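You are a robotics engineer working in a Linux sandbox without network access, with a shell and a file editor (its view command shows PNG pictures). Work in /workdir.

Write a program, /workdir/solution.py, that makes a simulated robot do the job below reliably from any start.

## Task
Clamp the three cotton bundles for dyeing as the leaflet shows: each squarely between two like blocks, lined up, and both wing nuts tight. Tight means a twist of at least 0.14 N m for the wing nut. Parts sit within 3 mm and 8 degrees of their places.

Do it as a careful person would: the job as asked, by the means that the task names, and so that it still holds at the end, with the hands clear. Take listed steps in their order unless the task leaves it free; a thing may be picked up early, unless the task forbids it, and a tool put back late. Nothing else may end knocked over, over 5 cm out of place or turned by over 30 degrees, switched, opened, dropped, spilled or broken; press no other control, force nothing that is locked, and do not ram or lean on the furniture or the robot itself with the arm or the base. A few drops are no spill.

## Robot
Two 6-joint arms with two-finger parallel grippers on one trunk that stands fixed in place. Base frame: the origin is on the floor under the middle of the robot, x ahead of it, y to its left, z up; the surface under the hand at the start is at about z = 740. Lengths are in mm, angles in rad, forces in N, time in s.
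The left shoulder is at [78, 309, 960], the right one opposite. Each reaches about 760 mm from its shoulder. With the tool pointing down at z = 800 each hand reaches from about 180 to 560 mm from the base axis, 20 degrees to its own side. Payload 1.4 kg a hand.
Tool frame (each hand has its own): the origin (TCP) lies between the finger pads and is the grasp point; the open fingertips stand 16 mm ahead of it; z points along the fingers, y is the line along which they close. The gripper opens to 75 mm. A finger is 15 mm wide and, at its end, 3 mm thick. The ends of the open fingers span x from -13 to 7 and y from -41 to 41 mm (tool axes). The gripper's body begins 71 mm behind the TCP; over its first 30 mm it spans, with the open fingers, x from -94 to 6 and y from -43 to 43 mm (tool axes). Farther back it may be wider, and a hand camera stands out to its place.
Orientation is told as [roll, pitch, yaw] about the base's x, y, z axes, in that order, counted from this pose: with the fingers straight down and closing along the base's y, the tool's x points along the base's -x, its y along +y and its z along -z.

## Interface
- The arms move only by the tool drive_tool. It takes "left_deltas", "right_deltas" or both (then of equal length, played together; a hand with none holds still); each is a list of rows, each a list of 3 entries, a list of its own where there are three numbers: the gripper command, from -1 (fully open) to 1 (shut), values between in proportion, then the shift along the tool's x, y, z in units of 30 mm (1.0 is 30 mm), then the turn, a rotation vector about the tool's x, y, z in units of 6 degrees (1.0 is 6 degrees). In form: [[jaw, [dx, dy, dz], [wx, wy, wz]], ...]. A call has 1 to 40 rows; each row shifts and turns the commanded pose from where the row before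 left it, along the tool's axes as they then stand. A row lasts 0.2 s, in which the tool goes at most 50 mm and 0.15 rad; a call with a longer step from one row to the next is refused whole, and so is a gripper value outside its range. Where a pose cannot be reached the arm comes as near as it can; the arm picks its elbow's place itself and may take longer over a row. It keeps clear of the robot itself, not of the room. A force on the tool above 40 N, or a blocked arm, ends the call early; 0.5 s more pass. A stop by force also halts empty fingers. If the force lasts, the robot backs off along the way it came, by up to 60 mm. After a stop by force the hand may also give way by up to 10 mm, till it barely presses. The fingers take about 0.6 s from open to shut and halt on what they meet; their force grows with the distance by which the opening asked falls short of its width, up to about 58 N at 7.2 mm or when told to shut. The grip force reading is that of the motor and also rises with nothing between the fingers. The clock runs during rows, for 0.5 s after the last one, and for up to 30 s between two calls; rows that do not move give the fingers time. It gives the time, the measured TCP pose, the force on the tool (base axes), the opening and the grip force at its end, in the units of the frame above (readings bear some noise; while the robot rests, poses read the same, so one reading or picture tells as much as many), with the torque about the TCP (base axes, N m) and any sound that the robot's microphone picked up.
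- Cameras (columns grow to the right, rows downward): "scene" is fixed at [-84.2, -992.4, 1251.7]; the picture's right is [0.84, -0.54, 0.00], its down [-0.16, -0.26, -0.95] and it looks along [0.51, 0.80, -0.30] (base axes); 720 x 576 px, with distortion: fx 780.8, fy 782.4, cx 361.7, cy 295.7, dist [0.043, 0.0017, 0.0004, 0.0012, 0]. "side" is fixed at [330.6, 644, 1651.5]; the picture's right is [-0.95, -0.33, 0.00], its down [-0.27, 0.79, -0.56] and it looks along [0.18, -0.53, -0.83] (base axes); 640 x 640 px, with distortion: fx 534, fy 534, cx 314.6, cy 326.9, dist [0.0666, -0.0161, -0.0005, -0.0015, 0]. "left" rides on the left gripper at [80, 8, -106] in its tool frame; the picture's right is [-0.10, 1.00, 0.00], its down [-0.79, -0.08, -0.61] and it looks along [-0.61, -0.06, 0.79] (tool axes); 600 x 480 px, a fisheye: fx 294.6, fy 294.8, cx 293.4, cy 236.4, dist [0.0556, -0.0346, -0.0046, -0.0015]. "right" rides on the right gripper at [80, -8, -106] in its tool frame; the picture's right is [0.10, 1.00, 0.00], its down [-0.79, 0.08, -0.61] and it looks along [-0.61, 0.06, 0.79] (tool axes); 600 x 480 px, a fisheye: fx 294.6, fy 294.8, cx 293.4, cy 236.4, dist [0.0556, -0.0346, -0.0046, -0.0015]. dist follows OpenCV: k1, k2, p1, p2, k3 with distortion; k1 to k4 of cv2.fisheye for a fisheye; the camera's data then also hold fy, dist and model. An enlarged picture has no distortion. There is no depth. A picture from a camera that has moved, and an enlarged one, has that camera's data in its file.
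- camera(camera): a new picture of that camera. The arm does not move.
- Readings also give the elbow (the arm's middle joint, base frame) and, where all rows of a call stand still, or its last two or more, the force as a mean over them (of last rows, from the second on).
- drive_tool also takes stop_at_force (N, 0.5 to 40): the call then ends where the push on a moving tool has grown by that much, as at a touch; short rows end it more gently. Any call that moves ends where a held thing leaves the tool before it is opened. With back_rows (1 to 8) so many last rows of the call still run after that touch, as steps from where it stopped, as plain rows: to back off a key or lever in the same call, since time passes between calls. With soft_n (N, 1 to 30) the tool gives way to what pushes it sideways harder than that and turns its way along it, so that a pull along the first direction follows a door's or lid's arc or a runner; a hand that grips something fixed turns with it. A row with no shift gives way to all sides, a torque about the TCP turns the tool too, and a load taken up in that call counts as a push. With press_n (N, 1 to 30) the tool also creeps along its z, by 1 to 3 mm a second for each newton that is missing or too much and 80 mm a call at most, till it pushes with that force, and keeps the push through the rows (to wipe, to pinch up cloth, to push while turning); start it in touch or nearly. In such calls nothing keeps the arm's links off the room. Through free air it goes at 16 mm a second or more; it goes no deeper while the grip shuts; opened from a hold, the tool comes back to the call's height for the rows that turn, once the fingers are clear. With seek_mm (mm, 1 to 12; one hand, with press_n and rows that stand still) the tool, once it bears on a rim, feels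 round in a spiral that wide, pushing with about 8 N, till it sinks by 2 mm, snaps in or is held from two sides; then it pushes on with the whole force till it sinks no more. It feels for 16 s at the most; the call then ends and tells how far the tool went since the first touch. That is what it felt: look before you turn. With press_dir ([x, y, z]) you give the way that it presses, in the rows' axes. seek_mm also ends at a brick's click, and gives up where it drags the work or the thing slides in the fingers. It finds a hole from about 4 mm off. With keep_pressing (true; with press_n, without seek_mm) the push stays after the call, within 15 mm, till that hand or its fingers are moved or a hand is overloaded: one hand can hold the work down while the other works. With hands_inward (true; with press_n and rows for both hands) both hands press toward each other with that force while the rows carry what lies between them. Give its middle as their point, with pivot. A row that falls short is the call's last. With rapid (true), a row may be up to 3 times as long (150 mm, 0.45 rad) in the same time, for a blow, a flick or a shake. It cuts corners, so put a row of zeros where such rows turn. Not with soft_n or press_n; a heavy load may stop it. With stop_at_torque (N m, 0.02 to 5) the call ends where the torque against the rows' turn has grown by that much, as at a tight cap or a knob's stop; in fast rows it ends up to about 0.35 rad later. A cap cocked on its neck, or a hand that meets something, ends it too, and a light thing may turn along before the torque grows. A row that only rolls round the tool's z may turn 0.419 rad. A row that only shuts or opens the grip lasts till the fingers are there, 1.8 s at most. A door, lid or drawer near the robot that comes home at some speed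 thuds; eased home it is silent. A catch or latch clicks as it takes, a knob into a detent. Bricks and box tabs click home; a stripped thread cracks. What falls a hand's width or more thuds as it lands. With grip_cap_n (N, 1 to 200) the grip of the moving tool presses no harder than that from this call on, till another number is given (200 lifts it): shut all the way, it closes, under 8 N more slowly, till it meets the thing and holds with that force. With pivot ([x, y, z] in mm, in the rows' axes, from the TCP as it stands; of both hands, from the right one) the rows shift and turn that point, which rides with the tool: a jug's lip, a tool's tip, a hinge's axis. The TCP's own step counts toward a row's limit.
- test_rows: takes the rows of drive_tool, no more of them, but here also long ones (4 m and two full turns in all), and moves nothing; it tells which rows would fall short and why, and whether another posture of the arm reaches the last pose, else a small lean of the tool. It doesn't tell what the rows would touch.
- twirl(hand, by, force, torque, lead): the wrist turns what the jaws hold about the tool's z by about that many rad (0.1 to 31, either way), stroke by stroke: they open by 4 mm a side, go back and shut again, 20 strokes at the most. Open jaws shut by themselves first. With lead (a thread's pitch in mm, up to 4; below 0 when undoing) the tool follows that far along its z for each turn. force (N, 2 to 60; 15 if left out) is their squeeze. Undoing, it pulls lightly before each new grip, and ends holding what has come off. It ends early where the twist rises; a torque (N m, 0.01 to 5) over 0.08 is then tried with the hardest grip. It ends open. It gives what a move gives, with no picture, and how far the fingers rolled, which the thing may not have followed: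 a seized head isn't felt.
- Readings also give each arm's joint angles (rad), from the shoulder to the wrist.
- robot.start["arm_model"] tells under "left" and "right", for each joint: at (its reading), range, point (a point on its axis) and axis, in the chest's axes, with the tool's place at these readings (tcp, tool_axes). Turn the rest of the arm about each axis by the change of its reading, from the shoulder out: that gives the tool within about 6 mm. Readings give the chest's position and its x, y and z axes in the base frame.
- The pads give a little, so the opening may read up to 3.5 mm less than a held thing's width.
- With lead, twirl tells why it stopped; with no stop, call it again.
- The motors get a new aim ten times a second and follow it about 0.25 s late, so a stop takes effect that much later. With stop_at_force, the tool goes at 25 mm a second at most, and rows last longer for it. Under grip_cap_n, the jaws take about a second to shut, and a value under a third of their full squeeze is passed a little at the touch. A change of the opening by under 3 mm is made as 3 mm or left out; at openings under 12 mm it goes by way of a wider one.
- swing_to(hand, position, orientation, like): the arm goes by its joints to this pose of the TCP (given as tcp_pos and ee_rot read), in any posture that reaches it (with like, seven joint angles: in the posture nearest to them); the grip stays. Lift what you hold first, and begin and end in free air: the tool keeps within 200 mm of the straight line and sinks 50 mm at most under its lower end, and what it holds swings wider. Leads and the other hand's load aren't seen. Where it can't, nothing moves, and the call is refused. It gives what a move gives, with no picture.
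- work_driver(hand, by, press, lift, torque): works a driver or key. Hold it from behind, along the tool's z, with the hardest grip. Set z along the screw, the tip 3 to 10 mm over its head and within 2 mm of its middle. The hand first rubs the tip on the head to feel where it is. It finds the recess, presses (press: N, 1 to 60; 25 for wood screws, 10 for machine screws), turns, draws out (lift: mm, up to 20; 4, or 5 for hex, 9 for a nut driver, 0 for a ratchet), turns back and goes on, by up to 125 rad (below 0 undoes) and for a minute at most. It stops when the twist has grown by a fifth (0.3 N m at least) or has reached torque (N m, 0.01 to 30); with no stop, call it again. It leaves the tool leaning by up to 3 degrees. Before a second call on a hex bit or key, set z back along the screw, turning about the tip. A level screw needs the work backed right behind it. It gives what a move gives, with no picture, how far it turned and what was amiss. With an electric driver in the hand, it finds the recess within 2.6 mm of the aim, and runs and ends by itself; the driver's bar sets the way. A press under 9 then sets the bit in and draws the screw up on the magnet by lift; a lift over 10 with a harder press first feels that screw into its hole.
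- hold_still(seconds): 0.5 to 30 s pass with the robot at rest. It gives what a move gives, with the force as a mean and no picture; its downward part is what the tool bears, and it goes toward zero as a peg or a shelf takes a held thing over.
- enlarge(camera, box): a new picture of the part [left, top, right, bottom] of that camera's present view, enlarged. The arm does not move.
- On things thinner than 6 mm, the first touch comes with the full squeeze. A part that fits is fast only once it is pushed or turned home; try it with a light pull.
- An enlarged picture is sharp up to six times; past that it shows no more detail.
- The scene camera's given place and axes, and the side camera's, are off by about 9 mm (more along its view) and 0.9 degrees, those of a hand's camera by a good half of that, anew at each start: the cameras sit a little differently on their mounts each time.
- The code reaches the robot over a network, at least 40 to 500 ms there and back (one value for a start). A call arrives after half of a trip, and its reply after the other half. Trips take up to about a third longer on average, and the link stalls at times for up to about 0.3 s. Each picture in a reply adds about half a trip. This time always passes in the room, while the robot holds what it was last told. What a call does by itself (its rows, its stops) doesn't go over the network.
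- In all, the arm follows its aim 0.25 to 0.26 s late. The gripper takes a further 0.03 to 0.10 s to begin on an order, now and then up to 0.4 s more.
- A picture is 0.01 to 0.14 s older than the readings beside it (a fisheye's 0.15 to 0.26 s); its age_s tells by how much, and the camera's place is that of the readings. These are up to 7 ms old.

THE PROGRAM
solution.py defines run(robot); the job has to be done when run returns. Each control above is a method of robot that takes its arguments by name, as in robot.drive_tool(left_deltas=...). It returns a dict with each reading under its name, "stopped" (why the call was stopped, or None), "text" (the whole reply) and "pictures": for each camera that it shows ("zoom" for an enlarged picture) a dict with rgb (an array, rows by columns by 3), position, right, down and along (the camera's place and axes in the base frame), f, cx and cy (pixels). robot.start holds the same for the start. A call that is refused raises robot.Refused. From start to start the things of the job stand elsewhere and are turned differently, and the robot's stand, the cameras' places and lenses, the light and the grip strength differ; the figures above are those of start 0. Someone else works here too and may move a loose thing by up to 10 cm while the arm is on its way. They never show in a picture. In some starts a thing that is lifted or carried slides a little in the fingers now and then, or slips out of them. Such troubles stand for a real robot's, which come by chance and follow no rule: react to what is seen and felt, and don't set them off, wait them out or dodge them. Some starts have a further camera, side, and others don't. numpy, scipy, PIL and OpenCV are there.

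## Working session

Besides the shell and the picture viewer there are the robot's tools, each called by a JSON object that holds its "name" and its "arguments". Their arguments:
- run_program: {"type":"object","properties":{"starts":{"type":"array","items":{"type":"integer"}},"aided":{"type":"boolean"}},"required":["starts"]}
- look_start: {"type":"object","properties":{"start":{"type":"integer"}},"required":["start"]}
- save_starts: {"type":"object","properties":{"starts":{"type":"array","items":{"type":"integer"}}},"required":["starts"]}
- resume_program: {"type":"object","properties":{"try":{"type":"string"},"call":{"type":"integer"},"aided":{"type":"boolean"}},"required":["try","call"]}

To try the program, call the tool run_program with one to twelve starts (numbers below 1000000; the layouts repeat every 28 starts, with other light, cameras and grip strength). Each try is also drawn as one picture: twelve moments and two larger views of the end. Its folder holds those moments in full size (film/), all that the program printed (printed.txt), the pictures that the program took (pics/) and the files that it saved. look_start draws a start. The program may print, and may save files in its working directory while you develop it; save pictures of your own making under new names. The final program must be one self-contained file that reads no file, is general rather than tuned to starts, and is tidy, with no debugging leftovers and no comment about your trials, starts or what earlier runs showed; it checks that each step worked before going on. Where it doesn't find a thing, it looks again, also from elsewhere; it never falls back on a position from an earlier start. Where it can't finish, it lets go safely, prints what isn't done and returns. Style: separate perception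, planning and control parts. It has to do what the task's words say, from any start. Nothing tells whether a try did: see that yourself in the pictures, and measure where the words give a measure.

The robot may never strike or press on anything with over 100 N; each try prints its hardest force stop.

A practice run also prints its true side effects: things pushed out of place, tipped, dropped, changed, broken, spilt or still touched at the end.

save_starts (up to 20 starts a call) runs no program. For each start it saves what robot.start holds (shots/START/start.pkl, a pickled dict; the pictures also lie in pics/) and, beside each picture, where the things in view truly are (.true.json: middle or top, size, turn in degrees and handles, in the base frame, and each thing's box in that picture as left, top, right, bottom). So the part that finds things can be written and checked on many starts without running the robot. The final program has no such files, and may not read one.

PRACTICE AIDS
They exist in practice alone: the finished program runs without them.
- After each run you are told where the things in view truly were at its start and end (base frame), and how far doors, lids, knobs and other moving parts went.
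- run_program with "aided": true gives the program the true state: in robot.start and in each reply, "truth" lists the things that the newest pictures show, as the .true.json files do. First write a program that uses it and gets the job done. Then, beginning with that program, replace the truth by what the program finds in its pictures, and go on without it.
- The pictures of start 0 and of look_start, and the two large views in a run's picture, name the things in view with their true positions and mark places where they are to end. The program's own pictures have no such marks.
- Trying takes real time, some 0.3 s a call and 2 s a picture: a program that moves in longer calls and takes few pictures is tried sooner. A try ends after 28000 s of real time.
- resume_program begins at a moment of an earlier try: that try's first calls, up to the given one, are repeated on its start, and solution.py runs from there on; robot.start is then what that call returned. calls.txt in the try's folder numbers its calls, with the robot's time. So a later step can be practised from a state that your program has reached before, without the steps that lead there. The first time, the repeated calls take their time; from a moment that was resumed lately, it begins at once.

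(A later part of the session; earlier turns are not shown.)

{"name": "run_program", "arguments": {"starts": [293,302,303,304,305,306,307,308,309,310,311,312], "aided": true}}

```text
start 293: the program ran to its end; ended at 1198 s after 664 calls; force stops 0; side effects: none; picture: runs/082_start293/film.png
truly, at the start (base frame, mm): dye clamp base middle [375.0, 284.0, 784.0], turned -44.0 degrees; round resist block middle [272.0, 473.0, 748.0], turned -65.0 degrees; round resist block middle [503.0, 486.0, 748.0], turned -96.0 degrees; folded cotton bundle middle [485.0, 108.0, 750.0], turned -81.0 degrees; square resist block middle [252.0, 574.0, 748.0], turned -6.0 degrees; square resist block middle [459.0, 661.0, 748.0], turned 91.0 degrees; folded cotton bundle middle [519.0, -19.0, 750.0], turned -88.0 degrees; triangle resist block middle [266.0, 639.0, 748.0], turned -74.0 degrees; triangle resist block middle [418.0, 520.0, 748.0], turned -104.0 degrees; folded cotton bundle middle [342.0, -165.0, 750.0], turned -61.0 degrees; clamp bar middle [572.0, 227.0, 746.0], turned -92.0 degrees; wing nut middle [331.0, 40.0, 750.0], turned 57.0 degrees; wing nut middle [392.0, -4.0, 750.0], turned -91.0 degrees
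truly, at the end (base frame, mm): dye clamp base middle [396.0, 306.0, 784.0], turned -60.0 degrees; round resist block middle [358.0, 373.0, 796.0], turned -132.0 degrees; round resist block middle [359.0, 372.0, 760.0], turned -169.0 degrees; folded cotton bundle middle [358.0, 373.0, 778.0], turned -150.0 degrees; square resist block middle [396.0, 306.0, 760.0], turned -61.0 degrees; square resist block middle [397.0, 306.0, 796.0], turned 120.0 degrees; folded cotton bundle middle [434.0, 241.0, 778.0], turned -150.0 degrees; triangle resist block middle [436.0, 241.0, 760.0], turned -60.0 degrees; triangle resist block middle [431.0, 233.0, 796.0], turned 180.0 degrees; folded cotton bundle middle [396.0, 306.0, 778.0], turned 30.0 degrees; clamp bar middle [396.0, 307.0, 810.0], turned -60.0 degrees; wing nut middle [332.0, 419.0, 826.0], turned 111.0 degrees; wing nut middle [460.0, 193.0, 826.0], turned -23.0 degrees; centre medallion middle [355.0, -565.0, 744.0], turned -90.0 degrees; red fabric petal middle [301.0, -665.0, 746.0], turned -88.0 degrees; blue fabric petal middle [406.0, -666.0, 746.0], turned -79.0 degrees
The three bundles are clamped and both wing nuts are tight.
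ro(0 1|-0) sq(-0 0|-1) tr(0 -0|0) bu(-1 1|-0) bu(-0 0|0) bu(-1 0|-0) ro(-1 1|-0) sq(0 1|0) tr(-1 1|-0) ba(-1 0|0) nu(0 1|826) nu(-0 -1|826)
calls 664 sim 1197.4 cpu 170 missing []

start 302: the program ran to its end; ended at 343 s after 202 calls; force stops 0; side effects: dc round is still touched; picture: runs/082_start302/film.png
truly, at the start (base frame, mm): dye clamp base middle [455.0, 234.0, 784.0], turned 74.0 degrees; round resist block middle [399.0, 457.0, 748.0], turned -64.0 degrees; round resist block middle [600.0, 429.0, 748.0], turned -141.0 degrees; folded cotton bundle middle [474.0, 21.0, 750.0], turned 109.0 degrees; square resist block middle [497.0, 547.0, 748.0], turned -57.0 degrees; square resist block middle [369.0, 526.0, 748.0], turned 43.0 degrees; folded cotton bundle middle [579.0, -90.0, 750.0], turned -53.0 degrees; triangle resist block middle [454.0, 676.0, 748.0], turned -39.0 degrees; triangle resist block middle [533.0, 449.0, 748.0], turned -92.0 degrees; folded cotton bundle middle [377.0, -200.0, 750.0], turned -50.0 degrees; clamp bar middle [602.0, 192.0, 746.0], turned -100.0 degrees; wing nut middle [371.0, 2.0, 750.0], turned -99.0 degrees; wing nut middle [366.0, -92.0, 750.0], turned -97.0 degrees
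truly, at the end (base frame, mm): dye clamp base middle [455.0, 234.0, 784.0], turned 74.0 degrees; round resist block middle [433.0, 161.0, 760.0], turned -35.0 degrees; round resist block middle [315.0, 407.0, 921.0], turned -173.0 degrees; folded cotton bundle middle [433.0, 162.0, 778.0], turned -16.0 degrees; square resist block middle [454.0, 234.0, 760.0], turned -107.0 degrees; square resist block middle [369.0, 526.0, 748.0], turned 43.0 degrees; folded cotton bundle middle [475.0, 307.0, 778.0], turned 74.0 degrees; triangle resist block middle [454.0, 676.0, 748.0], turned -39.0 degrees; triangle resist block middle [484.0, 309.0, 760.0], turned -46.0 degrees; folded cotton bundle middle [455.0, 234.0, 778.0], turned -106.0 degrees; clamp bar middle [602.0, 192.0, 746.0], turned -100.0 degrees; wing nut middle [371.0, 2.0, 750.0], turned -99.0 degrees; wing nut middle [366.0, -92.0, 750.0], turned -97.0 degrees; centre medallion middle [405.0, -615.0, 744.0], turned -90.0 degrees; red fabric petal middle [351.0, -715.0, 746.0], turned -88.0 degrees; blue fabric petal middle [456.0, -716.0, 746.0], turned -79.0 degrees
Not done: the arm is too short for that; the upper round block is not in place; the upper square block is not in place; the upper triangle block is not in place; the bar is not in place; the wing nut by the round blocks is not in place; the wing nut by the triangle blocks is not in place; the wing nut by the round blocks is not tight; the wing nut by the triangle blocks is not tight.
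ro(-0 1|-0) sq(-0 1|-1) tr(-1 -0|-0) bu(1 1|0) bu(0 0|0) bu(-0 1|0)
calls 202 sim 342.9 cpu 68 missing []

start 303: the program ran to its end; ended at 1323 s after 727 calls; force stops 0; side effects: none; picture: runs/082_start303/film.png
truly, at the start (base frame, mm): dye clamp base middle [480.0, 111.0, 784.0], turned 179.0 degrees; round resist block middle [304.0, 324.0, 748.0], turned -33.0 degrees; round resist block middle [566.0, 400.0, 748.0], turned -125.0 degrees; folded cotton bundle middle [583.0, -3.0, 750.0], turned -129.0 degrees; square resist block middle [411.0, 363.0, 748.0], turned -106.0 degrees; square resist block middle [486.0, 553.0, 748.0], turned 14.0 degrees; folded cotton bundle middle [478.0, -151.0, 750.0], turned -74.0 degrees; triangle resist block middle [486.0, 640.0, 748.0], turned -178.0 degrees; triangle resist block middle [477.0, 328.0, 748.0], turned -80.0 degrees; folded cotton bundle middle [501.0, -225.0, 750.0], turned -88.0 degrees; clamp bar middle [474.0, 227.0, 746.0], turned 6.0 degrees; wing nut middle [484.0, -78.0, 750.0], turned 45.0 degrees; wing nut middle [307.0, -72.0, 750.0], turned -62.0 degrees
truly, at the end (base frame, mm): dye clamp base middle [403.0, -34.0, 784.0], turned 125.0 degrees; round resist block middle [447.0, -96.0, 796.0], turned -128.0 degrees; round resist block middle [448.0, -97.0, 760.0], turned 161.0 degrees; folded cotton bundle middle [447.0, -96.0, 778.0], turned 125.0 degrees; square resist block middle [403.0, -34.0, 760.0], turned -146.0 degrees; square resist block middle [404.0, -35.0, 796.0], turned -56.0 degrees; folded cotton bundle middle [404.0, -34.0, 778.0], turned -146.0 degrees; triangle resist block middle [358.0, 27.0, 796.0], turned 124.0 degrees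; triangle resist block middle [369.0, 28.0, 760.0], turned -116.0 degrees; folded cotton bundle middle [360.0, 27.0, 778.0], turned 36.0 degrees; clamp bar middle [404.0, -35.0, 810.0], turned -55.0 degrees; wing nut middle [478.0, -141.0, 826.0], turned -164.0 degrees; wing nut middle [329.0, 73.0, 826.0], turned 130.0 degrees; centre medallion middle [405.0, -665.0, 744.0], turned -90.0 degrees; red fabric petal middle [351.0, -765.0, 746.0], turned -88.0 degrees; blue fabric petal middle [456.0, -766.0, 746.0], turned -79.0 degrees
The three bundles are clamped and both wing nuts are tight.
ro(-1 -1|-0) sq(0 0|-1) tr(-0 -1|-1) bu(-0 -0|0) bu(-1 -1|-1) bu(-1 0|1) ro(-0 -0|-0) sq(-1 -0|-1) tr(-0 -0|-1) ba(-1 -0|0) nu(-1 -0|826) nu(0 -1|826)
calls 727 sim 1322.5 cpu 178 missing []

start 304: the program ran to its end; ended at 1548 s after 814 calls; force stops 0; side effects: none; picture: runs/082_start304/film.png
truly, at the start (base frame, mm): dye clamp base middle [460.0, 92.0, 784.0], turned -14.0 degrees; round resist block middle [425.0, 319.0, 748.0], turned -108.0 degrees; round resist block middle [644.0, 371.0, 748.0], turned -138.0 degrees; folded cotton bundle middle [563.0, -86.0, 750.0], turned -122.0 degrees; square resist block middle [413.0, 397.0, 748.0], turned 52.0 degrees; square resist block middle [582.0, 453.0, 748.0], turned -98.0 degrees; folded cotton bundle middle [651.0, -180.0, 750.0], turned -71.0 degrees; triangle resist block middle [401.0, 470.0, 748.0], turned -59.0 degrees; triangle resist block middle [575.0, 360.0, 748.0], turned -116.0 degrees; folded cotton bundle middle [520.0, -260.0, 750.0], turned -125.0 degrees; clamp bar middle [673.0, 94.0, 746.0], turned -84.0 degrees; wing nut middle [493.0, -136.0, 750.0],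 turned -92.0 degrees; wing nut middle [376.0, -140.0, 750.0], turned -18.0 degrees
truly, at the end (base frame, mm): dye clamp base middle [414.0, 222.0, 784.0], turned -72.0 degrees; round resist block middle [391.0, 295.0, 760.0], turned -179.0 degrees; round resist block middle [390.0, 295.0, 796.0], turned -87.0 degrees; folded cotton bundle middle [415.0, 223.0, 778.0], turned -161.0 degrees; square resist block middle [415.0, 222.0, 796.0], turned 18.0 degrees; square resist block middle [415.0, 223.0, 760.0], turned -72.0 degrees; folded cotton bundle middle [439.0, 151.0, 778.0], turned -161.0 degrees; triangle resist block middle [434.0, 143.0, 796.0], turned 169.0 degrees; triangle resist block middle [441.0, 151.0, 760.0], turned -72.0 degrees; folded cotton bundle middle [390.0, 296.0, 778.0], turned -162.0 degrees; clamp bar middle [414.0, 223.0, 810.0], turned -72.0 degrees; wing nut middle [455.0, 99.0, 826.0], turned -52.0 degrees; wing nut middle [373.0, 346.0, 826.0], turned 109.0 degrees; centre medallion middle [455.0, -715.0, 744.0], turned -90.0 degrees; red fabric petal middle [401.0, -815.0, 746.0], turned -88.0 degrees
The three bundles are clamped and both wing nuts are tight.
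ro(-1 1|-0) sq(-1 1|0) tr(-0 1|0) bu(-2 0|0) bu(-1 1|1) bu(-1 2|1) ro(-1 -0|0) sq(0 1|0) tr(-0 2|1) ba(-1 0|0) nu(-1 -1|826) nu(-0 1|826)
calls 814 sim 1548.0 cpu 213 missing []

start 305: the program ran to its end; ended at 1596 s after 815 calls; force stops 0; side effects: none; picture: runs/082_start305/film.png
truly, at the start (base frame, mm): dye clamp base middle [517.0, 87.0, 784.0], turned -79.0 degrees; round resist block middle [412.0, 212.0, 748.0], turned -105.0 degrees; round resist block middle [446.0, 316.0, 748.0], turned -87.0 degrees; folded cotton bundle middle [614.0, -128.0, 750.0], turned -133.0 degrees; square resist block middle [502.0, 389.0, 748.0], turned -83.0 degrees; square resist block middle [683.0, 500.0, 748.0], turned -127.0 degrees; folded cotton bundle middle [569.0, -223.0, 750.0], turned -75.0 degrees; triangle resist block middle [506.0, 469.0, 748.0], turned -66.0 degrees; triangle resist block middle [536.0, 313.0, 748.0], turned -67.0 degrees; folded cotton bundle middle [677.0, -254.0, 750.0], turned -52.0 degrees; clamp bar middle [650.0, 165.0, 746.0], turned -90.0 degrees; wing nut middle [436.0, -149.0, 750.0], turned -103.0 degrees; wing nut middle [393.0, -262.0, 750.0], turned -52.0 degrees
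truly, at the end (base frame, mm): dye clamp base middle [433.0, 144.0, 784.0], turned -100.0 degrees; round resist block middle [445.0, 219.0, 796.0], turned -95.0 degrees; round resist block middle [446.0, 219.0, 760.0], turned -176.0 degrees; folded cotton bundle middle [433.0, 144.0, 778.0], turned -100.0 degrees; square resist block middle [433.0, 143.0, 760.0], turned -100.0 degrees; square resist block middle [432.0, 144.0, 796.0], turned 170.0 degrees; folded cotton bundle middle [446.0, 220.0, 778.0], turned -10.0 degrees; triangle resist block middle [421.0, 68.0, 760.0], turned -100.0 degrees; triangle resist block middle [420.0, 69.0, 796.0], turned -100.0 degrees; folded cotton bundle middle [419.0, 69.0, 778.0], turned -100.0 degrees; clamp bar middle [433.0, 144.0, 810.0], turned -100.0 degrees; wing nut middle [411.0, 16.0, 831.0], turned 141.0 degrees; wing nut middle [455.0, 272.0, 826.0], turned -82.0 degrees; centre medallion middle [505.0, -765.0, 744.0], turned -90.0 degrees
Not done: the nut is not seen on its stud; the wing nut by the triangle blocks is not tight.
ro(-0 -0|0) sq(1 0|0) tr(1 -1|0) bu(-1 -0|0) bu(0 0|0) bu(0 -1|0) ro(0 -1|-0) sq(0 -1|0) tr(0 -2|0) ba(0 0|0) nu(0 -1|826) nu(-0 1|831)
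calls 815 sim 1595.2 cpu 255 missing []

start 306: the program ran to its end; ended at 1548 s after 764 calls; force stops 0; side effects: none; picture: runs/082_start306/film.png
truly, at the start (base frame, mm): dye clamp base middle [433.0, 333.0, 784.0], turned -145.0 degrees; round resist block middle [350.0, 509.0, 748.0], turned -52.0 degrees; round resist block middle [431.0, 606.0, 748.0], turned -3.0 degrees; folded cotton bundle middle [502.0, 93.0, 750.0], turned -92.0 degrees; square resist block middle [330.0, 604.0, 748.0], turned -48.0 degrees; square resist block middle [515.0, 662.0, 748.0], turned -60.0 degrees; folded cotton bundle middle [589.0, -35.0, 750.0], turned -89.0 degrees; triangle resist block middle [430.0, 708.0, 748.0], turned -1.0 degrees; triangle resist block middle [420.0, 532.0, 748.0], turned -81.0 degrees; folded cotton bundle middle [367.0, -144.0, 750.0], turned 157.0 degrees; clamp bar middle [461.0, 165.0, 746.0], turned 3.0 degrees; wing nut middle [411.0, 54.0, 750.0], turned -156.0 degrees; wing nut middle [306.0, -26.0, 750.0], turned -43.0 degrees
truly, at the end (base frame, mm): dye clamp base middle [399.0, 374.0, 784.0], turned -126.0 degrees; round resist block middle [444.0, 434.0, 796.0], turned -51.0 degrees; round resist block middle [445.0, 435.0, 760.0], turned 11.0 degrees; folded cotton bundle middle [444.0, 435.0, 778.0], turned -37.0 degrees; square resist block middle [400.0, 373.0, 760.0], turned -126.0 degrees; square resist block middle [400.0, 374.0, 796.0], turned -36.0 degrees; folded cotton bundle middle [355.0, 312.0, 778.0], turned -125.0 degrees; triangle resist block middle [352.0, 320.0, 796.0], turned -6.0 degrees; triangle resist block middle [353.0, 321.0, 760.0], turned -6.0 degrees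; folded cotton bundle middle [400.0, 374.0, 778.0], turned 144.0 degrees; clamp bar middle [400.0, 374.0, 810.0], turned 54.0 degrees; wing nut middle [476.0, 479.0, 826.0], turned 17.0 degrees; wing nut middle [322.0, 269.0, 826.0], turned 163.0 degrees; centre medallion middle [405.0, -565.0, 744.0], turned -90.0 degrees; red fabric petal middle [351.0, -665.0, 746.0], turned -88.0 degrees; blue fabric petal middle [456.0, -666.0, 746.0], turned -79.0 degrees
The three bundles are clamped and both wing nuts are tight.
ro(-0 1|-0) sq(0 1|0) tr(-1 1|0) bu(0 1|-1) bu(-1 1|0) bu(0 1|1) ro(1 1|-0) sq(-1 1|0) tr(1 1|0) ba(-1 1|0) nu(-0 1|826) nu(0 -1|826)
calls 764 sim 1547.3 cpu 187 missing []

start 307: the program ran to its end; ended at 1765 s after 730 calls; force stops 0; side effects: none; picture: runs/082_start307/film.png
truly, at the start (base frame, mm): dye clamp base middle [517.0, 119.0, 784.0], turned 80.0 degrees; round resist block middle [357.0, 270.0, 748.0], turned 110.0 degrees; round resist block middle [533.0, 382.0, 748.0], turned 160.0 degrees; folded cotton bundle middle [392.0, -19.0, 750.0], turned -106.0 degrees; square resist block middle [394.0, 379.0, 748.0], turned -71.0 degrees; square resist block middle [496.0, 519.0, 748.0], turned -134.0 degrees; folded cotton bundle middle [556.0, -98.0, 750.0], turned -160.0 degrees; triangle resist block middle [384.0, 503.0, 748.0], turned -36.0 degrees; triangle resist block middle [460.0, 361.0, 748.0], turned -86.0 degrees; folded cotton bundle middle [525.0, -279.0, 750.0], turned -86.0 degrees; clamp bar middle [638.0, -119.0, 746.0], turned -90.0 degrees; wing nut middle [465.0, -94.0, 750.0], turned -130.0 degrees; wing nut middle [330.0, -207.0, 750.0], turned -65.0 degrees
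truly, at the end (base frame, mm): dye clamp base middle [475.0, 133.0, 784.0], turned 61.0 degrees; round resist block middle [438.0, 67.0, 760.0], turned 148.0 degrees; round resist block middle [438.0, 67.0, 796.0], turned 101.0 degrees; folded cotton bundle middle [439.0, 68.0, 778.0], turned -120.0 degrees; square resist block middle [475.0, 134.0, 796.0], turned 150.0 degrees; folded cotton bundle middle [513.0, 200.0, 778.0], turned -119.0 degrees; triangle resist block middle [521.0, 201.0, 796.0], turned -59.0 degrees; triangle resist block middle [521.0, 202.0, 760.0], turned -59.0 degrees; folded cotton bundle middle [475.0, 134.0, 778.0], turned -119.0 degrees; clamp bar middle [476.0, 134.0, 810.0], turned -119.0 degrees; wing nut middle [539.0, 247.0, 826.0], turned -17.0 degrees; wing nut middle [411.0, 20.0, 826.0], turned 35.0 degrees; centre medallion middle [405.0, -765.0, 744.0], turned -90.0 degrees
The three bundles are clamped and both wing nuts are tight.
ro(0 0|0) sq(1 0|-1) tr(1 0|-0) bu(2 -0|-1) bu(1 0|0) bu(1 -1|0) ro(0 0|0) sq(1 0|-1) tr(0 -0|-0) ba(1 -0|0) nu(0 1|826) nu(1 -1|826)
calls 730 sim 1764.5 cpu 198 missing []

start 308: the program ran to its end; ended at 1590 s after 840 calls; force stops 0; side effects: none; picture: runs/082_start308/film.png
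truly, at the start (base frame, mm): dye clamp base middle [471.0, 164.0, 784.0], turned 112.0 degrees; round resist block middle [446.0, 381.0, 748.0], turned -107.0 degrees; round resist block middle [591.0, 423.0, 748.0], turned -81.0 degrees; folded cotton bundle middle [555.0, -46.0, 750.0], turned -11.0 degrees; square resist block middle [373.0, 444.0, 748.0], turned -38.0 degrees; square resist block middle [584.0, 513.0, 748.0], turned -95.0 degrees; folded cotton bundle middle [499.0, -128.0, 750.0], turned -88.0 degrees; triangle resist block middle [433.0, 502.0, 748.0], turned -84.0 degrees; triangle resist block middle [624.0, 249.0, 748.0], turned -71.0 degrees; folded cotton bundle middle [565.0, -320.0, 750.0], turned -94.0 degrees; clamp bar middle [661.0, -140.0, 746.0], turned 95.0 degrees; wing nut middle [393.0, -43.0, 750.0], turned 12.0 degrees; wing nut middle [355.0, -219.0, 750.0], turned -27.0 degrees
truly, at the end (base frame, mm): dye clamp base middle [400.0, 207.0, 784.0], turned 95.0 degrees; round resist block middle [407.0, 131.0, 760.0], turned 157.0 degrees; round resist block middle [407.0, 131.0, 796.0], turned -124.0 degrees; folded cotton bundle middle [393.0, 282.0, 778.0], turned -84.0 degrees; square resist block middle [400.0, 206.0, 760.0], turned -85.0 degrees; square resist block middle [401.0, 207.0, 796.0], turned -85.0 degrees; folded cotton bundle middle [406.0, 131.0, 778.0], turned -84.0 degrees; triangle resist block middle [400.0, 288.0, 760.0], turned -25.0 degrees; triangle resist block middle [399.0, 288.0, 796.0], turned -25.0 degrees; folded cotton bundle middle [401.0, 207.0, 778.0], turned 5.0 degrees; clamp bar middle [401.0, 207.0, 810.0], turned -85.0 degrees; wing nut middle [411.0, 77.0, 826.0], turned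 138.0 degrees; wing nut middle [388.0, 336.0, 826.0], turned -44.0 degrees; centre medallion middle [455.0, -715.0, 744.0], turned -90.0 degrees; red fabric petal middle [401.0, -815.0, 746.0], turned -88.0 degrees
The three bundles are clamped and both wing nuts are tight.
ro(-0 -0|-0) sq(-1 0|0) tr(-1 0|-0) bu(-0 1|1) bu(-0 -1|-0) bu(-1 0|1) ro(-0 -0|-0) sq(-0 -1|0) tr(-1 1|-0) ba(-0 -1|0) nu(-0 0|826) nu(-0 1|826)
calls 840 sim 1589.5 cpu 204 missing []

start 309: the program ran to its end; ended at 1759 s after 908 calls; force stops 0; side effects: none; picture: runs/082_start309/film.png
truly, at the start (base frame, mm): dye clamp base middle [596.0, -214.0, 784.0], turned -74.0 degrees; round resist block middle [405.0, 373.0, 748.0], turned -85.0 degrees; round resist block middle [464.0, 436.0, 748.0], turned -112.0 degrees; folded cotton bundle middle [456.0, -95.0, 750.0], turned -14.0 degrees; square resist block middle [317.0, 445.0, 748.0], turned -75.0 degrees; square resist block middle [479.0, 568.0, 748.0], turned 135.0 degrees; folded cotton bundle middle [441.0, -198.0, 750.0], turned -99.0 degrees; triangle resist block middle [329.0, 545.0, 748.0], turned -87.0 degrees; triangle resist block middle [352.0, 297.0, 748.0], turned -97.0 degrees; folded cotton bundle middle [402.0, -313.0, 750.0], turned -114.0 degrees; clamp bar middle [585.0, 261.0, 746.0], turned 90.0 degrees; wing nut middle [297.0, -98.0, 750.0], turned -144.0 degrees; wing nut middle [358.0, -92.0, 750.0], turned -89.0 degrees
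truly, at the end (base frame, mm): dye clamp base middle [462.0, -198.0, 784.0], turned -80.0 degrees; round resist block middle [449.0, -123.0, 760.0], turned 64.0 degrees; round resist block middle [449.0, -123.0, 796.0], turned 167.0 degrees; folded cotton bundle middle [450.0, -124.0, 778.0], turned 10.0 degrees; square resist block middle [463.0, -198.0, 760.0], turned -170.0 degrees; square resist block middle [462.0, -199.0, 796.0], turned -80.0 degrees; folded cotton bundle middle [462.0, -198.0, 778.0], turned -80.0 degrees; triangle resist block middle [479.0, -272.0, 796.0], turned -80.0 degrees; triangle resist block middle [468.0, -269.0, 760.0], turned 40.0 degrees; folded cotton bundle middle [477.0, -272.0, 778.0], turned -170.0 degrees; clamp bar middle [463.0, -198.0, 810.0], turned 100.0 degrees; wing nut middle [441.0, -70.0, 826.0], turned 99.0 degrees; wing nut middle [484.0, -326.0, 826.0], turned -11.0 degrees; centre medallion middle [405.0, -715.0, 744.0], turned -90.0 degrees; red fabric petal middle [351.0, -815.0, 746.0], turned -88.0 degrees
The three bundles are clamped and both wing nuts are tight.
ro(-0 0|-0) sq(0 1|-0) tr(0 1|0) bu(1 1|0) bu(0 0|0) bu(-1 2|-0) ro(-0 0|0) sq(1 -0|0) tr(-0 2|0) ba(0 1|0) nu(0 2|826) nu(-0 -1|826)
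calls 908 sim 1758.2 cpu 213 missing []

start 310: the program ran to its end; ended at 1395 s after 751 calls; force stops 0; side effects: none; picture: runs/082_start310/film.png
truly, at the start (base frame, mm): dye clamp base middle [468.0, 145.0, 784.0], turned 136.0 degrees; round resist block middle [365.0, 339.0, 748.0], turned -174.0 degrees; round resist block middle [571.0, 455.0, 748.0], turned 18.0 degrees; folded cotton bundle middle [523.0, -58.0, 750.0], turned -61.0 degrees; square resist block middle [554.0, 311.0, 748.0], turned -95.0 degrees; square resist block middle [591.0, 520.0, 748.0], turned -85.0 degrees; folded cotton bundle middle [601.0, -213.0, 750.0], turned -115.0 degrees; triangle resist block middle [444.0, 534.0, 748.0], turned -47.0 degrees; triangle resist block middle [471.0, 381.0, 748.0], turned 76.0 degrees; folded cotton bundle middle [470.0, -299.0, 750.0], turned -88.0 degrees; clamp bar middle [687.0, 72.0, 746.0], turned -72.0 degrees; wing nut middle [392.0, -53.0, 750.0], turned -131.0 degrees; wing nut middle [456.0, -185.0, 750.0], turned -92.0 degrees
truly, at the end (base frame, mm): dye clamp base middle [379.0, 136.0, 784.0], turned 99.0 degrees; round resist block middle [390.0, 60.0, 796.0], turned 111.0 degrees; round resist block middle [390.0, 61.0, 760.0], turned -63.0 degrees; folded cotton bundle middle [391.0, 60.0, 778.0], turned 9.0 degrees; square resist block middle [379.0, 136.0, 760.0], turned -81.0 degrees; square resist block middle [378.0, 135.0, 796.0], turned -82.0 degrees; folded cotton bundle middle [365.0, 212.0, 778.0], turned -170.0 degrees; triangle resist block middle [373.0, 207.0, 796.0], turned -141.0 degrees; triangle resist block middle [373.0, 217.0, 760.0], turned -21.0 degrees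; folded cotton bundle middle [379.0, 136.0, 778.0], turned -81.0 degrees; clamp bar middle [379.0, 135.0, 810.0], turned -81.0 degrees; wing nut middle [359.0, 264.0, 826.0], turned -91.0 degrees; wing nut middle [400.0, 8.0, 826.0], turned -30.0 degrees; centre medallion middle [455.0, -715.0, 744.0], turned -90.0 degrees
The three bundles are clamped and both wing nuts are tight.
ro(0 1|-0) sq(0 0|0) tr(-0 0|0) bu(-1 0|0) bu(0 0|0) bu(1 2|1) ro(-1 1|0) sq(-1 1|-1) tr(0 2|-0) ba(-1 0|0) nu(0 -1|826) nu(-0 -0|826)
calls 751 sim 1395.2 cpu 199 missing []

start 311: the program ran to its end; ended at 1426 s after 747 calls; force stops 0; side effects: none; picture: runs/082_start311/film.png
truly, at the start (base frame, mm): dye clamp base middle [483.0, 265.0, 784.0], turned 120.0 degrees; round resist block middle [430.0, 481.0, 748.0], turned -86.0 degrees; round resist block middle [520.0, 542.0, 748.0], turned -115.0 degrees; folded cotton bundle middle [557.0, 15.0, 750.0], turned -104.0 degrees; square resist block middle [456.0, 571.0, 748.0], turned -98.0 degrees; square resist block middle [526.0, 675.0, 748.0], turned -146.0 degrees; folded cotton bundle middle [591.0, -83.0, 750.0], turned 104.0 degrees; triangle resist block middle [387.0, 614.0, 748.0], turned -104.0 degrees; triangle resist block middle [508.0, 474.0, 748.0], turned -66.0 degrees; folded cotton bundle middle [548.0, -223.0, 750.0], turned -66.0 degrees; clamp bar middle [688.0, 353.0, 746.0], turned -107.0 degrees; wing nut middle [519.0, -59.0, 750.0], turned 75.0 degrees; wing nut middle [470.0, 38.0, 750.0], turned 20.0 degrees
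truly, at the end (base frame, mm): dye clamp base middle [437.0, 287.0, 784.0], turned 126.0 degrees; round resist block middle [482.0, 226.0, 760.0], turned -169.0 degrees; round resist block middle [481.0, 226.0, 796.0], turned -146.0 degrees; folded cotton bundle middle [481.0, 226.0, 778.0], turned -145.0 degrees; square resist block middle [438.0, 287.0, 760.0], turned -55.0 degrees; square resist block middle [438.0, 287.0, 796.0], turned -145.0 degrees; folded cotton bundle middle [393.0, 350.0, 778.0], turned -145.0 degrees; triangle resist block middle [402.0, 348.0, 796.0], turned -115.0 degrees; triangle resist block middle [402.0, 349.0, 760.0], turned -115.0 degrees; folded cotton bundle middle [438.0, 287.0, 778.0], turned -55.0 degrees; clamp bar middle [438.0, 287.0, 810.0], turned 126.0 degrees; wing nut middle [361.0, 393.0, 826.0], turned -175.0 degrees; wing nut middle [513.0, 181.0, 826.0], turned 157.0 degrees; centre medallion middle [455.0, -615.0, 744.0], turned -90.0 degrees; red fabric petal middle [401.0, -715.0, 746.0], turned -88.0 degrees; blue fabric petal middle [506.0, -716.0, 746.0], turned -79.0 degrees
The three bundles are clamped and both wing nuts are tight.
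ro(0 -1|0) sq(-1 -1|-1) tr(0 -1|-1) bu(1 0|-1) bu(-1 -1|-1) bu(1 -1|-1) ro(1 0|0) sq(-1 -1|-1) tr(-1 -1|-1) ba(-1 -1|0) nu(-0 1|826) nu(0 -1|826)
calls 747 sim 1426.2 cpu 182 missing []

start 312: the program ran to its end; ended at 1465 s after 826 calls; force stops 0; side effects: none; picture: runs/082_start312/film.png
truly, at the start (base frame, mm): dye clamp base middle [475.0, 152.0, 784.0], turned -74.0 degrees; round resist block middle [421.0, 408.0, 748.0], turned -65.0 degrees; round resist block middle [487.0, 374.0, 748.0], turned -110.0 degrees; folded cotton bundle middle [708.0, 17.0, 750.0], turned -122.0 degrees; square resist block middle [398.0, 480.0, 748.0], turned 69.0 degrees; square resist block middle [574.0, 513.0, 748.0], turned -88.0 degrees; folded cotton bundle middle [612.0, -104.0, 750.0], turned -14.0 degrees; triangle resist block middle [470.0, 595.0, 748.0], turned -88.0 degrees; triangle resist block middle [623.0, 329.0, 748.0], turned -105.0 degrees; folded cotton bundle middle [557.0, -210.0, 750.0], turned -127.0 degrees; clamp bar middle [701.0, 370.0, 746.0], turned 86.0 degrees; wing nut middle [418.0, -95.0, 750.0], turned -155.0 degrees; wing nut middle [467.0, -147.0, 750.0], turned -55.0 degrees
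truly, at the end (base frame, mm): dye clamp base middle [422.0, 164.0, 784.0], turned -90.0 degrees; round resist block middle [422.0, 239.0, 796.0], turned -110.0 degrees; round resist block middle [422.0, 240.0, 760.0], turned 130.0 degrees; folded cotton bundle middle [423.0, 88.0, 778.0], turned 180.0 degrees; square resist block middle [423.0, 163.0, 760.0], turned 0.0 degrees; square resist block middle [423.0, 164.0, 796.0], turned -90.0 degrees; folded cotton bundle middle [422.0, 163.0, 778.0], turned 90.0 degrees; triangle resist block middle [416.0, 83.0, 760.0], turned 149.0 degrees; triangle resist block middle [425.0, 88.0, 796.0], turned -90.0 degrees; folded cotton bundle middle [422.0, 240.0, 778.0], turned 91.0 degrees; clamp bar middle [422.0, 165.0, 810.0], turned -89.0 degrees; wing nut middle [422.0, 294.0, 826.0], turned -106.0 degrees; wing nut middle [423.0, 34.0, 826.0], turned 31.0 degrees; centre medallion middle [505.0, -665.0, 744.0], turned -90.0 degrees; red fabric petal middle [451.0, -765.0, 746.0], turned -88.0 degrees
The three bundles are clamped and both wing nuts are tight.
ro(0 0|-0) sq(1 1|0) tr(-0 1|-1) bu(0 0|1) bu(1 0|0) bu(0 1|0) ro(1 0|-0) sq(0 1|0) tr(0 1|0) ba(-1 0|1) nu(-0 0|826) nu(0 1|826)
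calls 826 sim 1464.7 cpu 223 missing []
```

```bash
cd /workdir/dev; grep -n "TROUBLE" ../runs/082_start302/log.txt | head -5 | cut -c1-150; n=$(grep -n "TROUBLE" ../runs/082_start302/log.txt | head -1 | cut -d: -f1); sed -n "$((n-32)),$((n+10))p" ../runs/082_start302/log.txt | cut -c1-210
```

```text
491:[195 323s] TROUBLE in take the arm is too short for that
492:[195 323s] TROUBLE in supply the arm is too short for that
493:[195 323s] TROUBLE in fill the arm is too short for that
503:[199 334s] TROUBLE in take the arm is too short for that
504:[199 334s] TROUBLE in supply the arm is too short for that
[182 311s]   line_up (-2.1 -1.0 0.4|-0.5 0.4 0.0)
[183 314s] drive_tool left 5  [470.0, 298.1, 804.1] F [0.21, 0.16, 0.51] T [-0.01, -0.02, 0.02] w 51.6 15.8 J 0.02 0.65 0.00 1.66 0.72 1.85 1.14 
[184 314s]   measure #324 bar 9 OK sup 0.96 shown 0.55 d 223 (0.5 -0.8 -0.6|0.1 -0.1 -0.0) err [ 1.7 11.2 -0.6] -1.0
[184 314s]   measure #325 bundle 6 OK sup 0.99 shown 0.59 d 122 (-0.2 0.1 0.4|0.0 0.0 -0.0) onbase est (-0.0 -0.5 28.1 yaw 0.1 tilt 0.1) true (0.0 0.0 28.0 yaw -180.0 tilt 0.0) 0
[184 314s]   measure #326 square 1 OK sup 0.90 shown 0.78 d 357 (-0.0 -0.0 0.0|0.4 -0.2 0.2) err [ 6.  13.5  0.4] -0.2
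[185 314s]   measure #327 bundle 7 OK sup 0.88 shown 0.70 d 148 (0.0 0.2 0.3|0.0 -0.0 -0.1) onbase est (75.7 0.3 44.1 yaw 90.1 tilt 0.2) true (74.7 0.6 44.0 yaw 0.0 tilt 0.0) 0
[185 314s]   line_up (0.3 0.3 0.1|0.0 -0.2 0.1)
[186 316s] drive_tool left 5  [469.9, 298.5, 789.5] F [-0.1, 0.24, 0.26] T [0.01, 0.02, 0.05] w 51.6 15.5 J 0.02 0.68 0.00 1.68 0.68 1.85 1.14 
[187 316s]   measure #328 bar 9 OK sup 0.97 shown 0.52 d 214 (1.0 -0.7 -0.9|0.2 -0.1 0.1) err [ 1.8 11.2 -0.6] -1.0
[187 316s]   measure #329 bundle 6 OK sup 0.92 shown 0.68 d 109 (0.2 0.1 0.2|-0.1 0.1 0.2) onbase est (-0.0 -0.5 28.1 yaw 0.1 tilt 0.2) true (0.0 0.0 28.0 yaw -180.0 tilt 0.0) 0
[187 316s]   measure #330 square 1 OK sup 0.92 shown 0.59 d 352 (-0.2 0.1 -0.2|0.0 -0.0 0.2) err [ 6.  13.6  0.4] -0.2
[188 316s]   measure #331 bundle 7 OK sup 0.89 shown 0.70 d 148 (-0.0 0.1 -0.0|0.1 -0.0 -0.0) onbase est (75.3 0.0 29.7 yaw 89.7 tilt 0.2) true (74.7 0.6 29.0 yaw 0.0 tilt 0.0) 0
[188 316s]   line_up (0.0 0.7 0.2|0.0 -0.2 -0.3)
[189 319s] drive_tool left 5  [469.7, 298.8, 789.1] F [-1.31, 0.27, 0.13] T [0.02, -0.03, 0.03] w 51.6 15.4 J 0.02 0.67 0.00 1.69 0.67 1.85 1.14 
[190 319s]   measure #332 bar 9 OK sup 0.97 shown 0.52 d 214 (-0.0 -0.8 -0.9|0.2 -0.2 -0.0) err [ 1.8 11.2 -0.6] -1.0
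[190 319s]   measure #333 bundle 6 OK sup 0.94 shown 0.64 d 108 (-0.6 0.1 0.3|-0.0 0.0 -0.1) onbase est (-0.0 -0.5 28.2 yaw 0.1 tilt 0.2) true (0.0 0.0 28.0 yaw -180.0 tilt 0.0) 0
[190 319s]   measure #334 square 1 OK sup 0.96 shown 0.56 d 351 (-0.1 0.1 -0.2|-0.1 -0.0 0.3) err [ 6.  13.6  0.4] -0.1
[191 319s]   measure #335 bundle 7 OK sup 0.89 shown 0.70 d 148 (0.0 -0.0 -0.0|0.0 0.0 0.0) onbase est (76.2 0.3 29.3 yaw 90.2 tilt 0.3) true (75.7 0.9 29.0 yaw 0.0 tilt 0.0) 0
[191 319s]   line_up (0.3 -0.2 -0.2|0.1 0.2 0.2)
[191 319s]   down (0.3 -0.2 1.3|0.1 0.2 0.2)
[192 321s] drive_tool left 3  [469.0, 299.0, 788.0] F [0.79, 0.16, 0.09] T [0.01, 0.03, 0.02] w 63.6 0.0 J 0.02 0.67 0.00 1.69 0.66 1.85 1.14 
[193 323s] drive_tool left 6  [468.5, 299.1, 833.0] F [-0.12, 0.39, -0.7] T [-0.02, 0.0, -0.01] w 63.6 0.1 J 0.02 0.59 0.00 1.63 0.80 1.85 1.14 
[194 323s]   measure #336 base 10 OK sup 0.90 shown 0.27 d 180 (1.6 -0.8 -1.8|-0.2 -0.5 0.1) err [ 1.9 13.   0.4] -0.5
[194 323s]   measure #337 bar 9 OK sup 0.97 shown 0.57 d 244 (0.9 -0.5 -0.2|-0.0 -0.1 0.0) err [ 1.8 11.2 -0.6] -1.0
[194 323s]   measure #338 bundle 6 OK sup 0.99 shown 0.56 d 150 (-0.5 0.2 1.1|0.0 0.1 -0.0) onbase est (-0.0 -0.4 28.2 yaw 0.1 tilt 0.2) true (0.0 0.0 28.0 yaw -180.0 tilt 0.0) 0
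[194 323s]   measure #339 round 3 OK sup 0.96 shown 0.32 d 328 (-0.8 -0.2 0.1|-0.0 0.4 -0.0) err [ 3.6 11.1 -0.8] -0.4
[194 323s]   measure #340 square 1 OK sup 0.92 shown 0.71 d 368 (-1.1 -0.0 0.5|0.4 -0.4 0.3) err [ 5.9 13.5  0.4] -0.1
[195 323s]   measure #341 bundle 7 OK sup 0.92 shown 1.00 d 182 (0.3 0.0 0.6|0.7 -0.1 -0.0) onbase est (76.6 0.4 28.1 yaw 90.2 tilt 0.2) true (75.7 0.9 28.0 yaw 0.0 tilt 0.0) 0
[195 323s]   sits bundle on the triangle block (0.4 -0.6 0.1|0.2 -0.0 0.2)
[195 323s] CHECKPOINT fill 
[195 323s] > supply upper round block 
[195 323s] > take round3 left
[195 323s] TROUBLE in take the arm is too short for that
[195 323s] TROUBLE in supply the arm is too short for that
[195 323s] TROUBLE in fill the arm is too short for that
[195 323s] > recover
[195 323s] CHECKPOINT fill 
[195 323s] > supply upper round block 
[195 323s] > take round3 left
[196 329s] drive_tool left 16  [592.4, 425.7, 812.5] F [0.44, 0.61, 0.22] T [0.01, 0.0, 0.02] w 60.6 0.0 J -0.21 1.21 0.00 0.59 1.07 1.80 0.61 
[197 329s]   measure #342 round 3 OK sup 0.92 shown 1.00 d 186 (-5.5 -1.0 0.3|-0.4 -0.4 0.4) err [ 7.5 11.3 -0.7] -0.2
[197 329s]   measure #343 triangle 5 OK sup 0.84 shown 1.00 d 369 (2.6 -3.5 0.2|0.5 -0.2 0.2) err [ 7.5 13.  -0.3] -1.2
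[198 331s] drive_tool left 6  [596.8, 427.2, 767.9] F [-4.58, -0.81, 0.24] T [0.03, 0.03, 0.01] w 60.6 0.1 J -0.21 1.30 0.00 0.60 0.99 1.79 0.60 
```

```bash
cd /workdir/dev; for d in ../runs/082_*; do echo "$(basename $d) $(grep -c TROUBLE $d/log.txt) $(grep clamped $d/log.txt | sed -E 's/.*block //' | tr '\n' ' ')"; done;  grep -n "TROUBLE" ../runs/082_start305/log.txt | head -5 | cut -c1-150
```

```text
082_start293 0 [0.6 1.2] [0.3 0.6] [-1.4  1.3] 
082_start302 35 
082_start303 3 [ 0.3 -0.1] [-0.4 -0.8] [-1.   0.3] 
082_start304 3 [-1.6  0.6] [-1.2  1. ] [-1.1  1.8] 
082_start305 20 
082_start306 0 [ 1.  -0.7] [1.1 0.4] [1.  0.5] 
082_start307 4 [ 0.8 -0.2] [0.5 0.5] [ 0.3 -0.6] 
082_start308 0 [-1.   0.3] [ 1.2 -1.4] [-0.1  0.2] 
082_start309 4 [ 0.4 -0. ] [ 0.1 -1.2] [-0.5  2.6] 
082_start310 3 [-0.5 -0.4] [1.3 0.3] [1.9 0.8] 
082_start311 0 [ 0.8 -1. ] [ 0.2 -0.9] [ 1.4 -1.4] 
082_start312 0 [-0.5  0.9] [ 0.1 -0.5] [0.1 0.9] 
1196:[479 906s] TROUBLE in take the nut is not where it was
1197:[479 906s] TROUBLE in bring the nut is not where it was
1198:[479 906s] TROUBLE in supply the nut is not where it was
1199:[479 906s] TROUBLE in fill the nut is not where it was
1657:[737 1483s] TROUBLE in tighten the nut is not seen on its stud
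```

```bash
cd /workdir/dev; sed -n "502,530p" ../runs/082_start302/log.txt | cut -c1-170; echo ......; sed -n "1636,1680p" ../runs/082_start305/log.txt | cut -c1-200
```

```text
[199 334s] drive_tool left 6 {'grip_cap_n': 30} [596.9, 426.4, 768.9] F [0.93, 0.14, 1.18] T [-0.05, 0.02, 0.0] w 36.3 29.5 J -0.21 1.29 0.00 0.61 0.98 1.79 0.60 
[199 334s] TROUBLE in take the arm is too short for that
[199 334s] TROUBLE in supply the arm is too short for that
[199 334s] TROUBLE in fill the arm is too short for that
[199 334s] > recover
[199 334s] > set_down round3 
[199 334s] TROUBLE in set_down the arm is too short for that
[199 334s] TROUBLE in recover the arm is too short for that
[199 334s] > recover
[199 334s] > set_down round3 
[199 334s] TROUBLE in set_down the arm is too short for that
[199 334s] TROUBLE in recover the arm is too short for that
[199 334s] > recover
[199 334s] > set_down round3 
[199 334s] TROUBLE in set_down the arm is too short for that
[199 334s] TROUBLE in recover the arm is too short for that
[199 334s] > recover
[199 334s] > set_down round3 
[199 334s] TROUBLE in set_down the arm is too short for that
[199 334s] TROUBLE in recover the arm is too short for that
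[199 334s] > recover
[199 334s] > set_down round3 
[199 334s] TROUBLE in set_down the arm is too short for that
[199 334s] TROUBLE in recover the arm is too short for that
[199 334s] > recover
[199 334s] > set_down round3 
[199 334s] TROUBLE in set_down the arm is too short for that
[199 334s] TROUBLE in recover the arm is too short for that
[199 334s] > recover
......
[727 1458s]   measure #1014 base 10 OK sup 0.80 shown 0.07 d 285 (1.3 1.2 0.7|-0.0 -0.2 -0.2) err [-5.1  2.8  0.9] 0.6
[727 1458s]   measure #1016 nut 11 OK sup 0.76 shown 1.00 d 142 (1.3 5.5 -4.2|-0.5 1.3 -0.3) onbase est (129.5 0.4 81.2 yaw -118.2 tilt 1.2) true (129.2 0.7 81.0 yaw 62.0 tilt 0.0) 0
[727 1458s]   nut (129.5 0.4 81.2 yaw -118.2 tilt 1.2) base (425.9 146.8 740.9 yaw -100.4 tilt 0.4)
[728 1462s] drive_tool left 4  [403.6, 5.5, 843.7] F [1.21, -0.95, -0.23] T [-0.01, -0.03, 0.0] w 48.5 0.0 J 0.70 0.76 0.00 1.31 1.06 1.80 1.62 
[729 1464s] drive_tool left 6 {'grip_cap_n': 200} [403.6, 5.4, 843.8] F [-1.6, 0.84, 0.13] T [-0.04, 0.0, 0.0] w 34.7 52.8 J 0.70 0.76 0.00 1.31 1.06 1.80 1.62 
[730 1471s] drive_tool left 30 {'stop_at_torque': 0.15} [409.4, 10.3, 844.1] F [0.31, 0.39, 0.04] T [-0.01, -0.07, 0.03] w 34.7 53.5 J 0.71 0.73 0.00 1.35 0.99 1.35 -1.50 
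[731 1473s] drive_tool left 4  [410.3, 11.2, 843.9] F [-0.7, 0.19, -0.01] T [0.04, -0.07, 0.02] w 34.7 53.1 J 0.70 0.73 0.00 1.35 0.99 1.35 -1.51 
[732 1474s] drive_tool left 3  [410.6, 9.2, 845.4] F [-0.43, 0.12, -0.58] T [-0.01, -0.03, -0.01] w 47.8 0.1 J 0.70 0.74 0.00 1.33 1.00 1.34 -1.51 
[733 1474s]   measure #1017 bar 9 OK sup 0.55 shown 0.15 d 145 (-7.3 1.1 -6.6|-0.4 -0.1 0.4) onbase est (-0.5 0.6 63.8 yaw 180.0 tilt 0.1) true (0.0 0.0 64.0 yaw -0.0 tilt 0.0) 0
[733 1474s]   measure #1018 base 10 FAIL sup 0.00 shown 0.01 d 200 (0.0 0.0 0.0|0.0 0.0 0.0) 
[733 1474s]   measure #1020 nut 11 OK sup 0.79 shown 1.00 d 143 (1.9 7.4 5.7|0.4 -0.5 -0.2) onbase est (124.5 5.2 85.8 yaw 61.8 tilt 0.7) true (129.9 0.6 81.0 yaw -119.0 tilt 0.0) 0
[733 1474s]   nut (124.5 5.2 85.8 yaw 61.8 tilt 0.7) base (424.9 142.0 740.1 yaw -100.0 tilt 0.5)
[734 1483s] drive_tool left 29  [405.8, 1.8, 842.8] F [-1.87, 2.0, 0.0] T [0.0, -0.01, 0.0] w 47.8 0.1 J 0.70 0.76 0.00 1.30 1.05 1.80 1.63 
[735 1483s]   measure #1021 bar 9 OK sup 0.87 shown 0.18 d 252 (5.8 -3.1 2.5|0.3 0.3 0.3) onbase est (-0.5 0.6 63.8 yaw 180.0 tilt 0.1) true (0.0 0.0 64.0 yaw -0.0 tilt 0.0) 0
[735 1483s]   measure #1022 base 10 OK sup 0.80 shown 0.06 d 287 (0.3 0.2 0.3|-0.2 0.0 0.0) err [-4.2  2.3  0.4] 0.3
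[735 1483s]   measure #1023 nut 11 FAIL sup 0.39 shown 1.00 d 146 (-1.0 -3.0 -4.9|0.3 -0.8 7.9) 
[736 1483s]   measure #1024 bar 9 OK sup 0.78 shown 0.26 d 253 (-0.1 0.4 0.0|0.1 -0.1 0.2) onbase est (-0.5 0.6 63.8 yaw 180.0 tilt 0.1) true (0.0 0.0 64.0 yaw -0.0 tilt 0.0) 0
[736 1483s]   measure #1025 base 10 OK sup 0.78 shown 0.35 d 286 (1.5 0.6 0.5|0.1 -0.5 -0.3) err [-4.   1.5  0.4] 0.2
[737 1483s]   measure #1026 bar 9 OK sup 0.81 shown 0.23 d 252 (0.3 0.5 0.2|0.0 0.1 0.0) onbase est (-0.5 0.6 63.8 yaw 180.0 tilt 0.1) true (0.0 0.0 64.0 yaw -0.0 tilt 0.0) 0
[737 1483s]   measure #1027 base 10 OK sup 0.89 shown 0.03 d 287 (-0.4 -0.0 -0.2|0.2 -0.0 0.1) err [-4.1  1.9  0.4] 0.2
[737 1483s]   measure #1028 nut 11 FAIL sup 0.38 shown 1.00 d 145 (-1.0 -3.4 -4.5|0.5 -1.0 8.0) 
[737 1483s] TROUBLE in tighten the nut is not seen on its stud
[737 1483s] > recover
[738 1483s] VERDICT ro(-0 -0|0) sq(1 0|0) tr(1 -1|0) bu(-1 -0|0) bu(0 0|0) bu(0 -1|0) ro(0 -1|-0) sq(0 -1|0) tr(0 -2|0) ba(0 0|0) nu(0 -1|826) nu(-0 1|831)
[738 1483s] CHECKPOINT tighten wing nut by the triangle blocks
[739 1489s] drive_tool left 6  [414.3, 8.5, 877.8] F [1.97, -1.21, 0.09] T [0.01, -0.02, 0.02] w 47.8 0.0 J 0.68 0.75 0.00 1.18 1.19 1.81 1.62 
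[740 1489s]   measure #1029 bar 9 OK sup 0.83 shown 0.25 d 262 (-1.0 -0.0 1.3|0.2 0.1 -0.2) onbase est (-0.5 0.6 63.8 yaw 180.0 tilt 0.1) true (0.0 0.0 64.0 yaw -0.0 tilt 0.0) 0
[740 1489s]   measure #1030 base 10 OK sup 0.85 shown 0.04 d 303 (0.1 0.1 -0.3|0.0 -0.1 0.0) err [-3.9  1.2  0.5] 0.0
[740 1489s]   measure #1031 nut 11 FAIL sup 0.30 shown 1.00 d 163 (-1.1 -3.5 -4.1|-0.9 0.8 -15.6) 
[741 1489s]   measure #1032 bar 9 OK sup 0.72 shown 0.58 d 263 (0.3 0.2 -0.4|0.6 -0.4 0.2) onbase est (-0.5 0.5 63.8 yaw 180.0 tilt 0.1) true (0.0 0.0 64.0 yaw -0.0 tilt 0.0) 0
[741 1489s]   measure #1033 base 10 OK sup 0.91 shown 0.26 d 303 (0.4 0.7 -0.6|0.2 -0.0 0.0) err [-3.9  0.8  0.3] 0.3
[742 1489s]   measure #1034 bar 9 OK sup 0.84 shown 0.25 d 262 (0.1 0.2 0.8|0.1 0.2 -0.2) onbase est (-0.5 0.5 63.8 yaw 180.0 tilt 0.1) true (0.0 0.0 64.0 yaw -0.0 tilt 0.0) 0
[742 1489s]   measure #1035 base 10 OK sup 0.85 shown 0.05 d 303 (-0.3 -0.1 -0.1|-0.0 0.0 0.0) err [-3.9  1.3  0.3] 0.1
[742 1489s]   measure #1036 nut 11 FAIL sup 0.26 shown 1.00 d 163 (-1.0 -3.3 -3.4|-0.7 0.3 -18.6) 
[742 1489s] TROUBLE in tighten the nut is not seen on its stud
[742 1489s] > recover
[743 1489s] VERDICT ro(-0 -0|0) sq(1 0|0) tr(1 -1|0) bu(-1 -0|0) bu(0 0|0) bu(0 -1|0) ro(0 -1|-0) sq(0 -1|0) tr(0 -2|0) ba(0 0|0) nu(0 -1|826) nu(-0 1|831)
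[743 1489s] CHECKPOINT tighten wing nut by the triangle blocks
[744 1496s] drive_tool left 5  [412.3, 8.4, 881.3] F [0.42, 0.3, 0.2] T [0.01, -0.01, -0.01] w 47.8 0.0 J 0.68 0.73 0.00 1.20 1.18 1.81 1.62 
[745 1496s]   measure #1037 bar 9 OK sup 0.77 shown 0.24 d 265 (-0.0 0.4 0.3|0.6 -0.2 0.1) onbase est (-0.5 0.5 63.8 yaw 180.0 tilt 0.0) true (0.0 0.0 64.0 yaw -0.0 tilt 0.0) 0
[745 1496s]   measure #1038 base 10 OK sup 0.86 shown 0.04 d 306 (0.0 0.1 -0.1|-0.0 -0.0 -0.0) err [-4.2  1.3  0.3] 0.1
[745 1496s]   measure #1039 nut 11 FAIL sup 0.27 shown 1.00 d 166 (-0.8 -3.1 -3.3|0.2 -0.3 -19.6) 
[746 1496s]   measure #1040 bar 9 OK sup 0.72 shown 0.58 d 265 (0.0 0.0 -0.2|0.4 -0.3 0.0) onbase est (-0.5 0.5 63.8 yaw 180.0 tilt 0.0) true (0.0 0.0 64.0 yaw -0.0 tilt 0.0) 0
[746 1496s]   measure #1041 base 10 OK sup 0.91 shown 0.26 d 306 (0.2 0.5 -0.5|0.2 0.1 0.2) err [-4.1  0.8  0.1] 0.3
[747 1496s]   measure #1042 bar 9 OK sup 0.80 shown 0.24 d 264 (0.1 0.2 0.8|0.0 0.2 -0.3) onbase est (-0.5 0.5 63.8 yaw 179.9 tilt 0.0) true (0.0 0.0 64.0 yaw -0.0 tilt 0.0) 0
```

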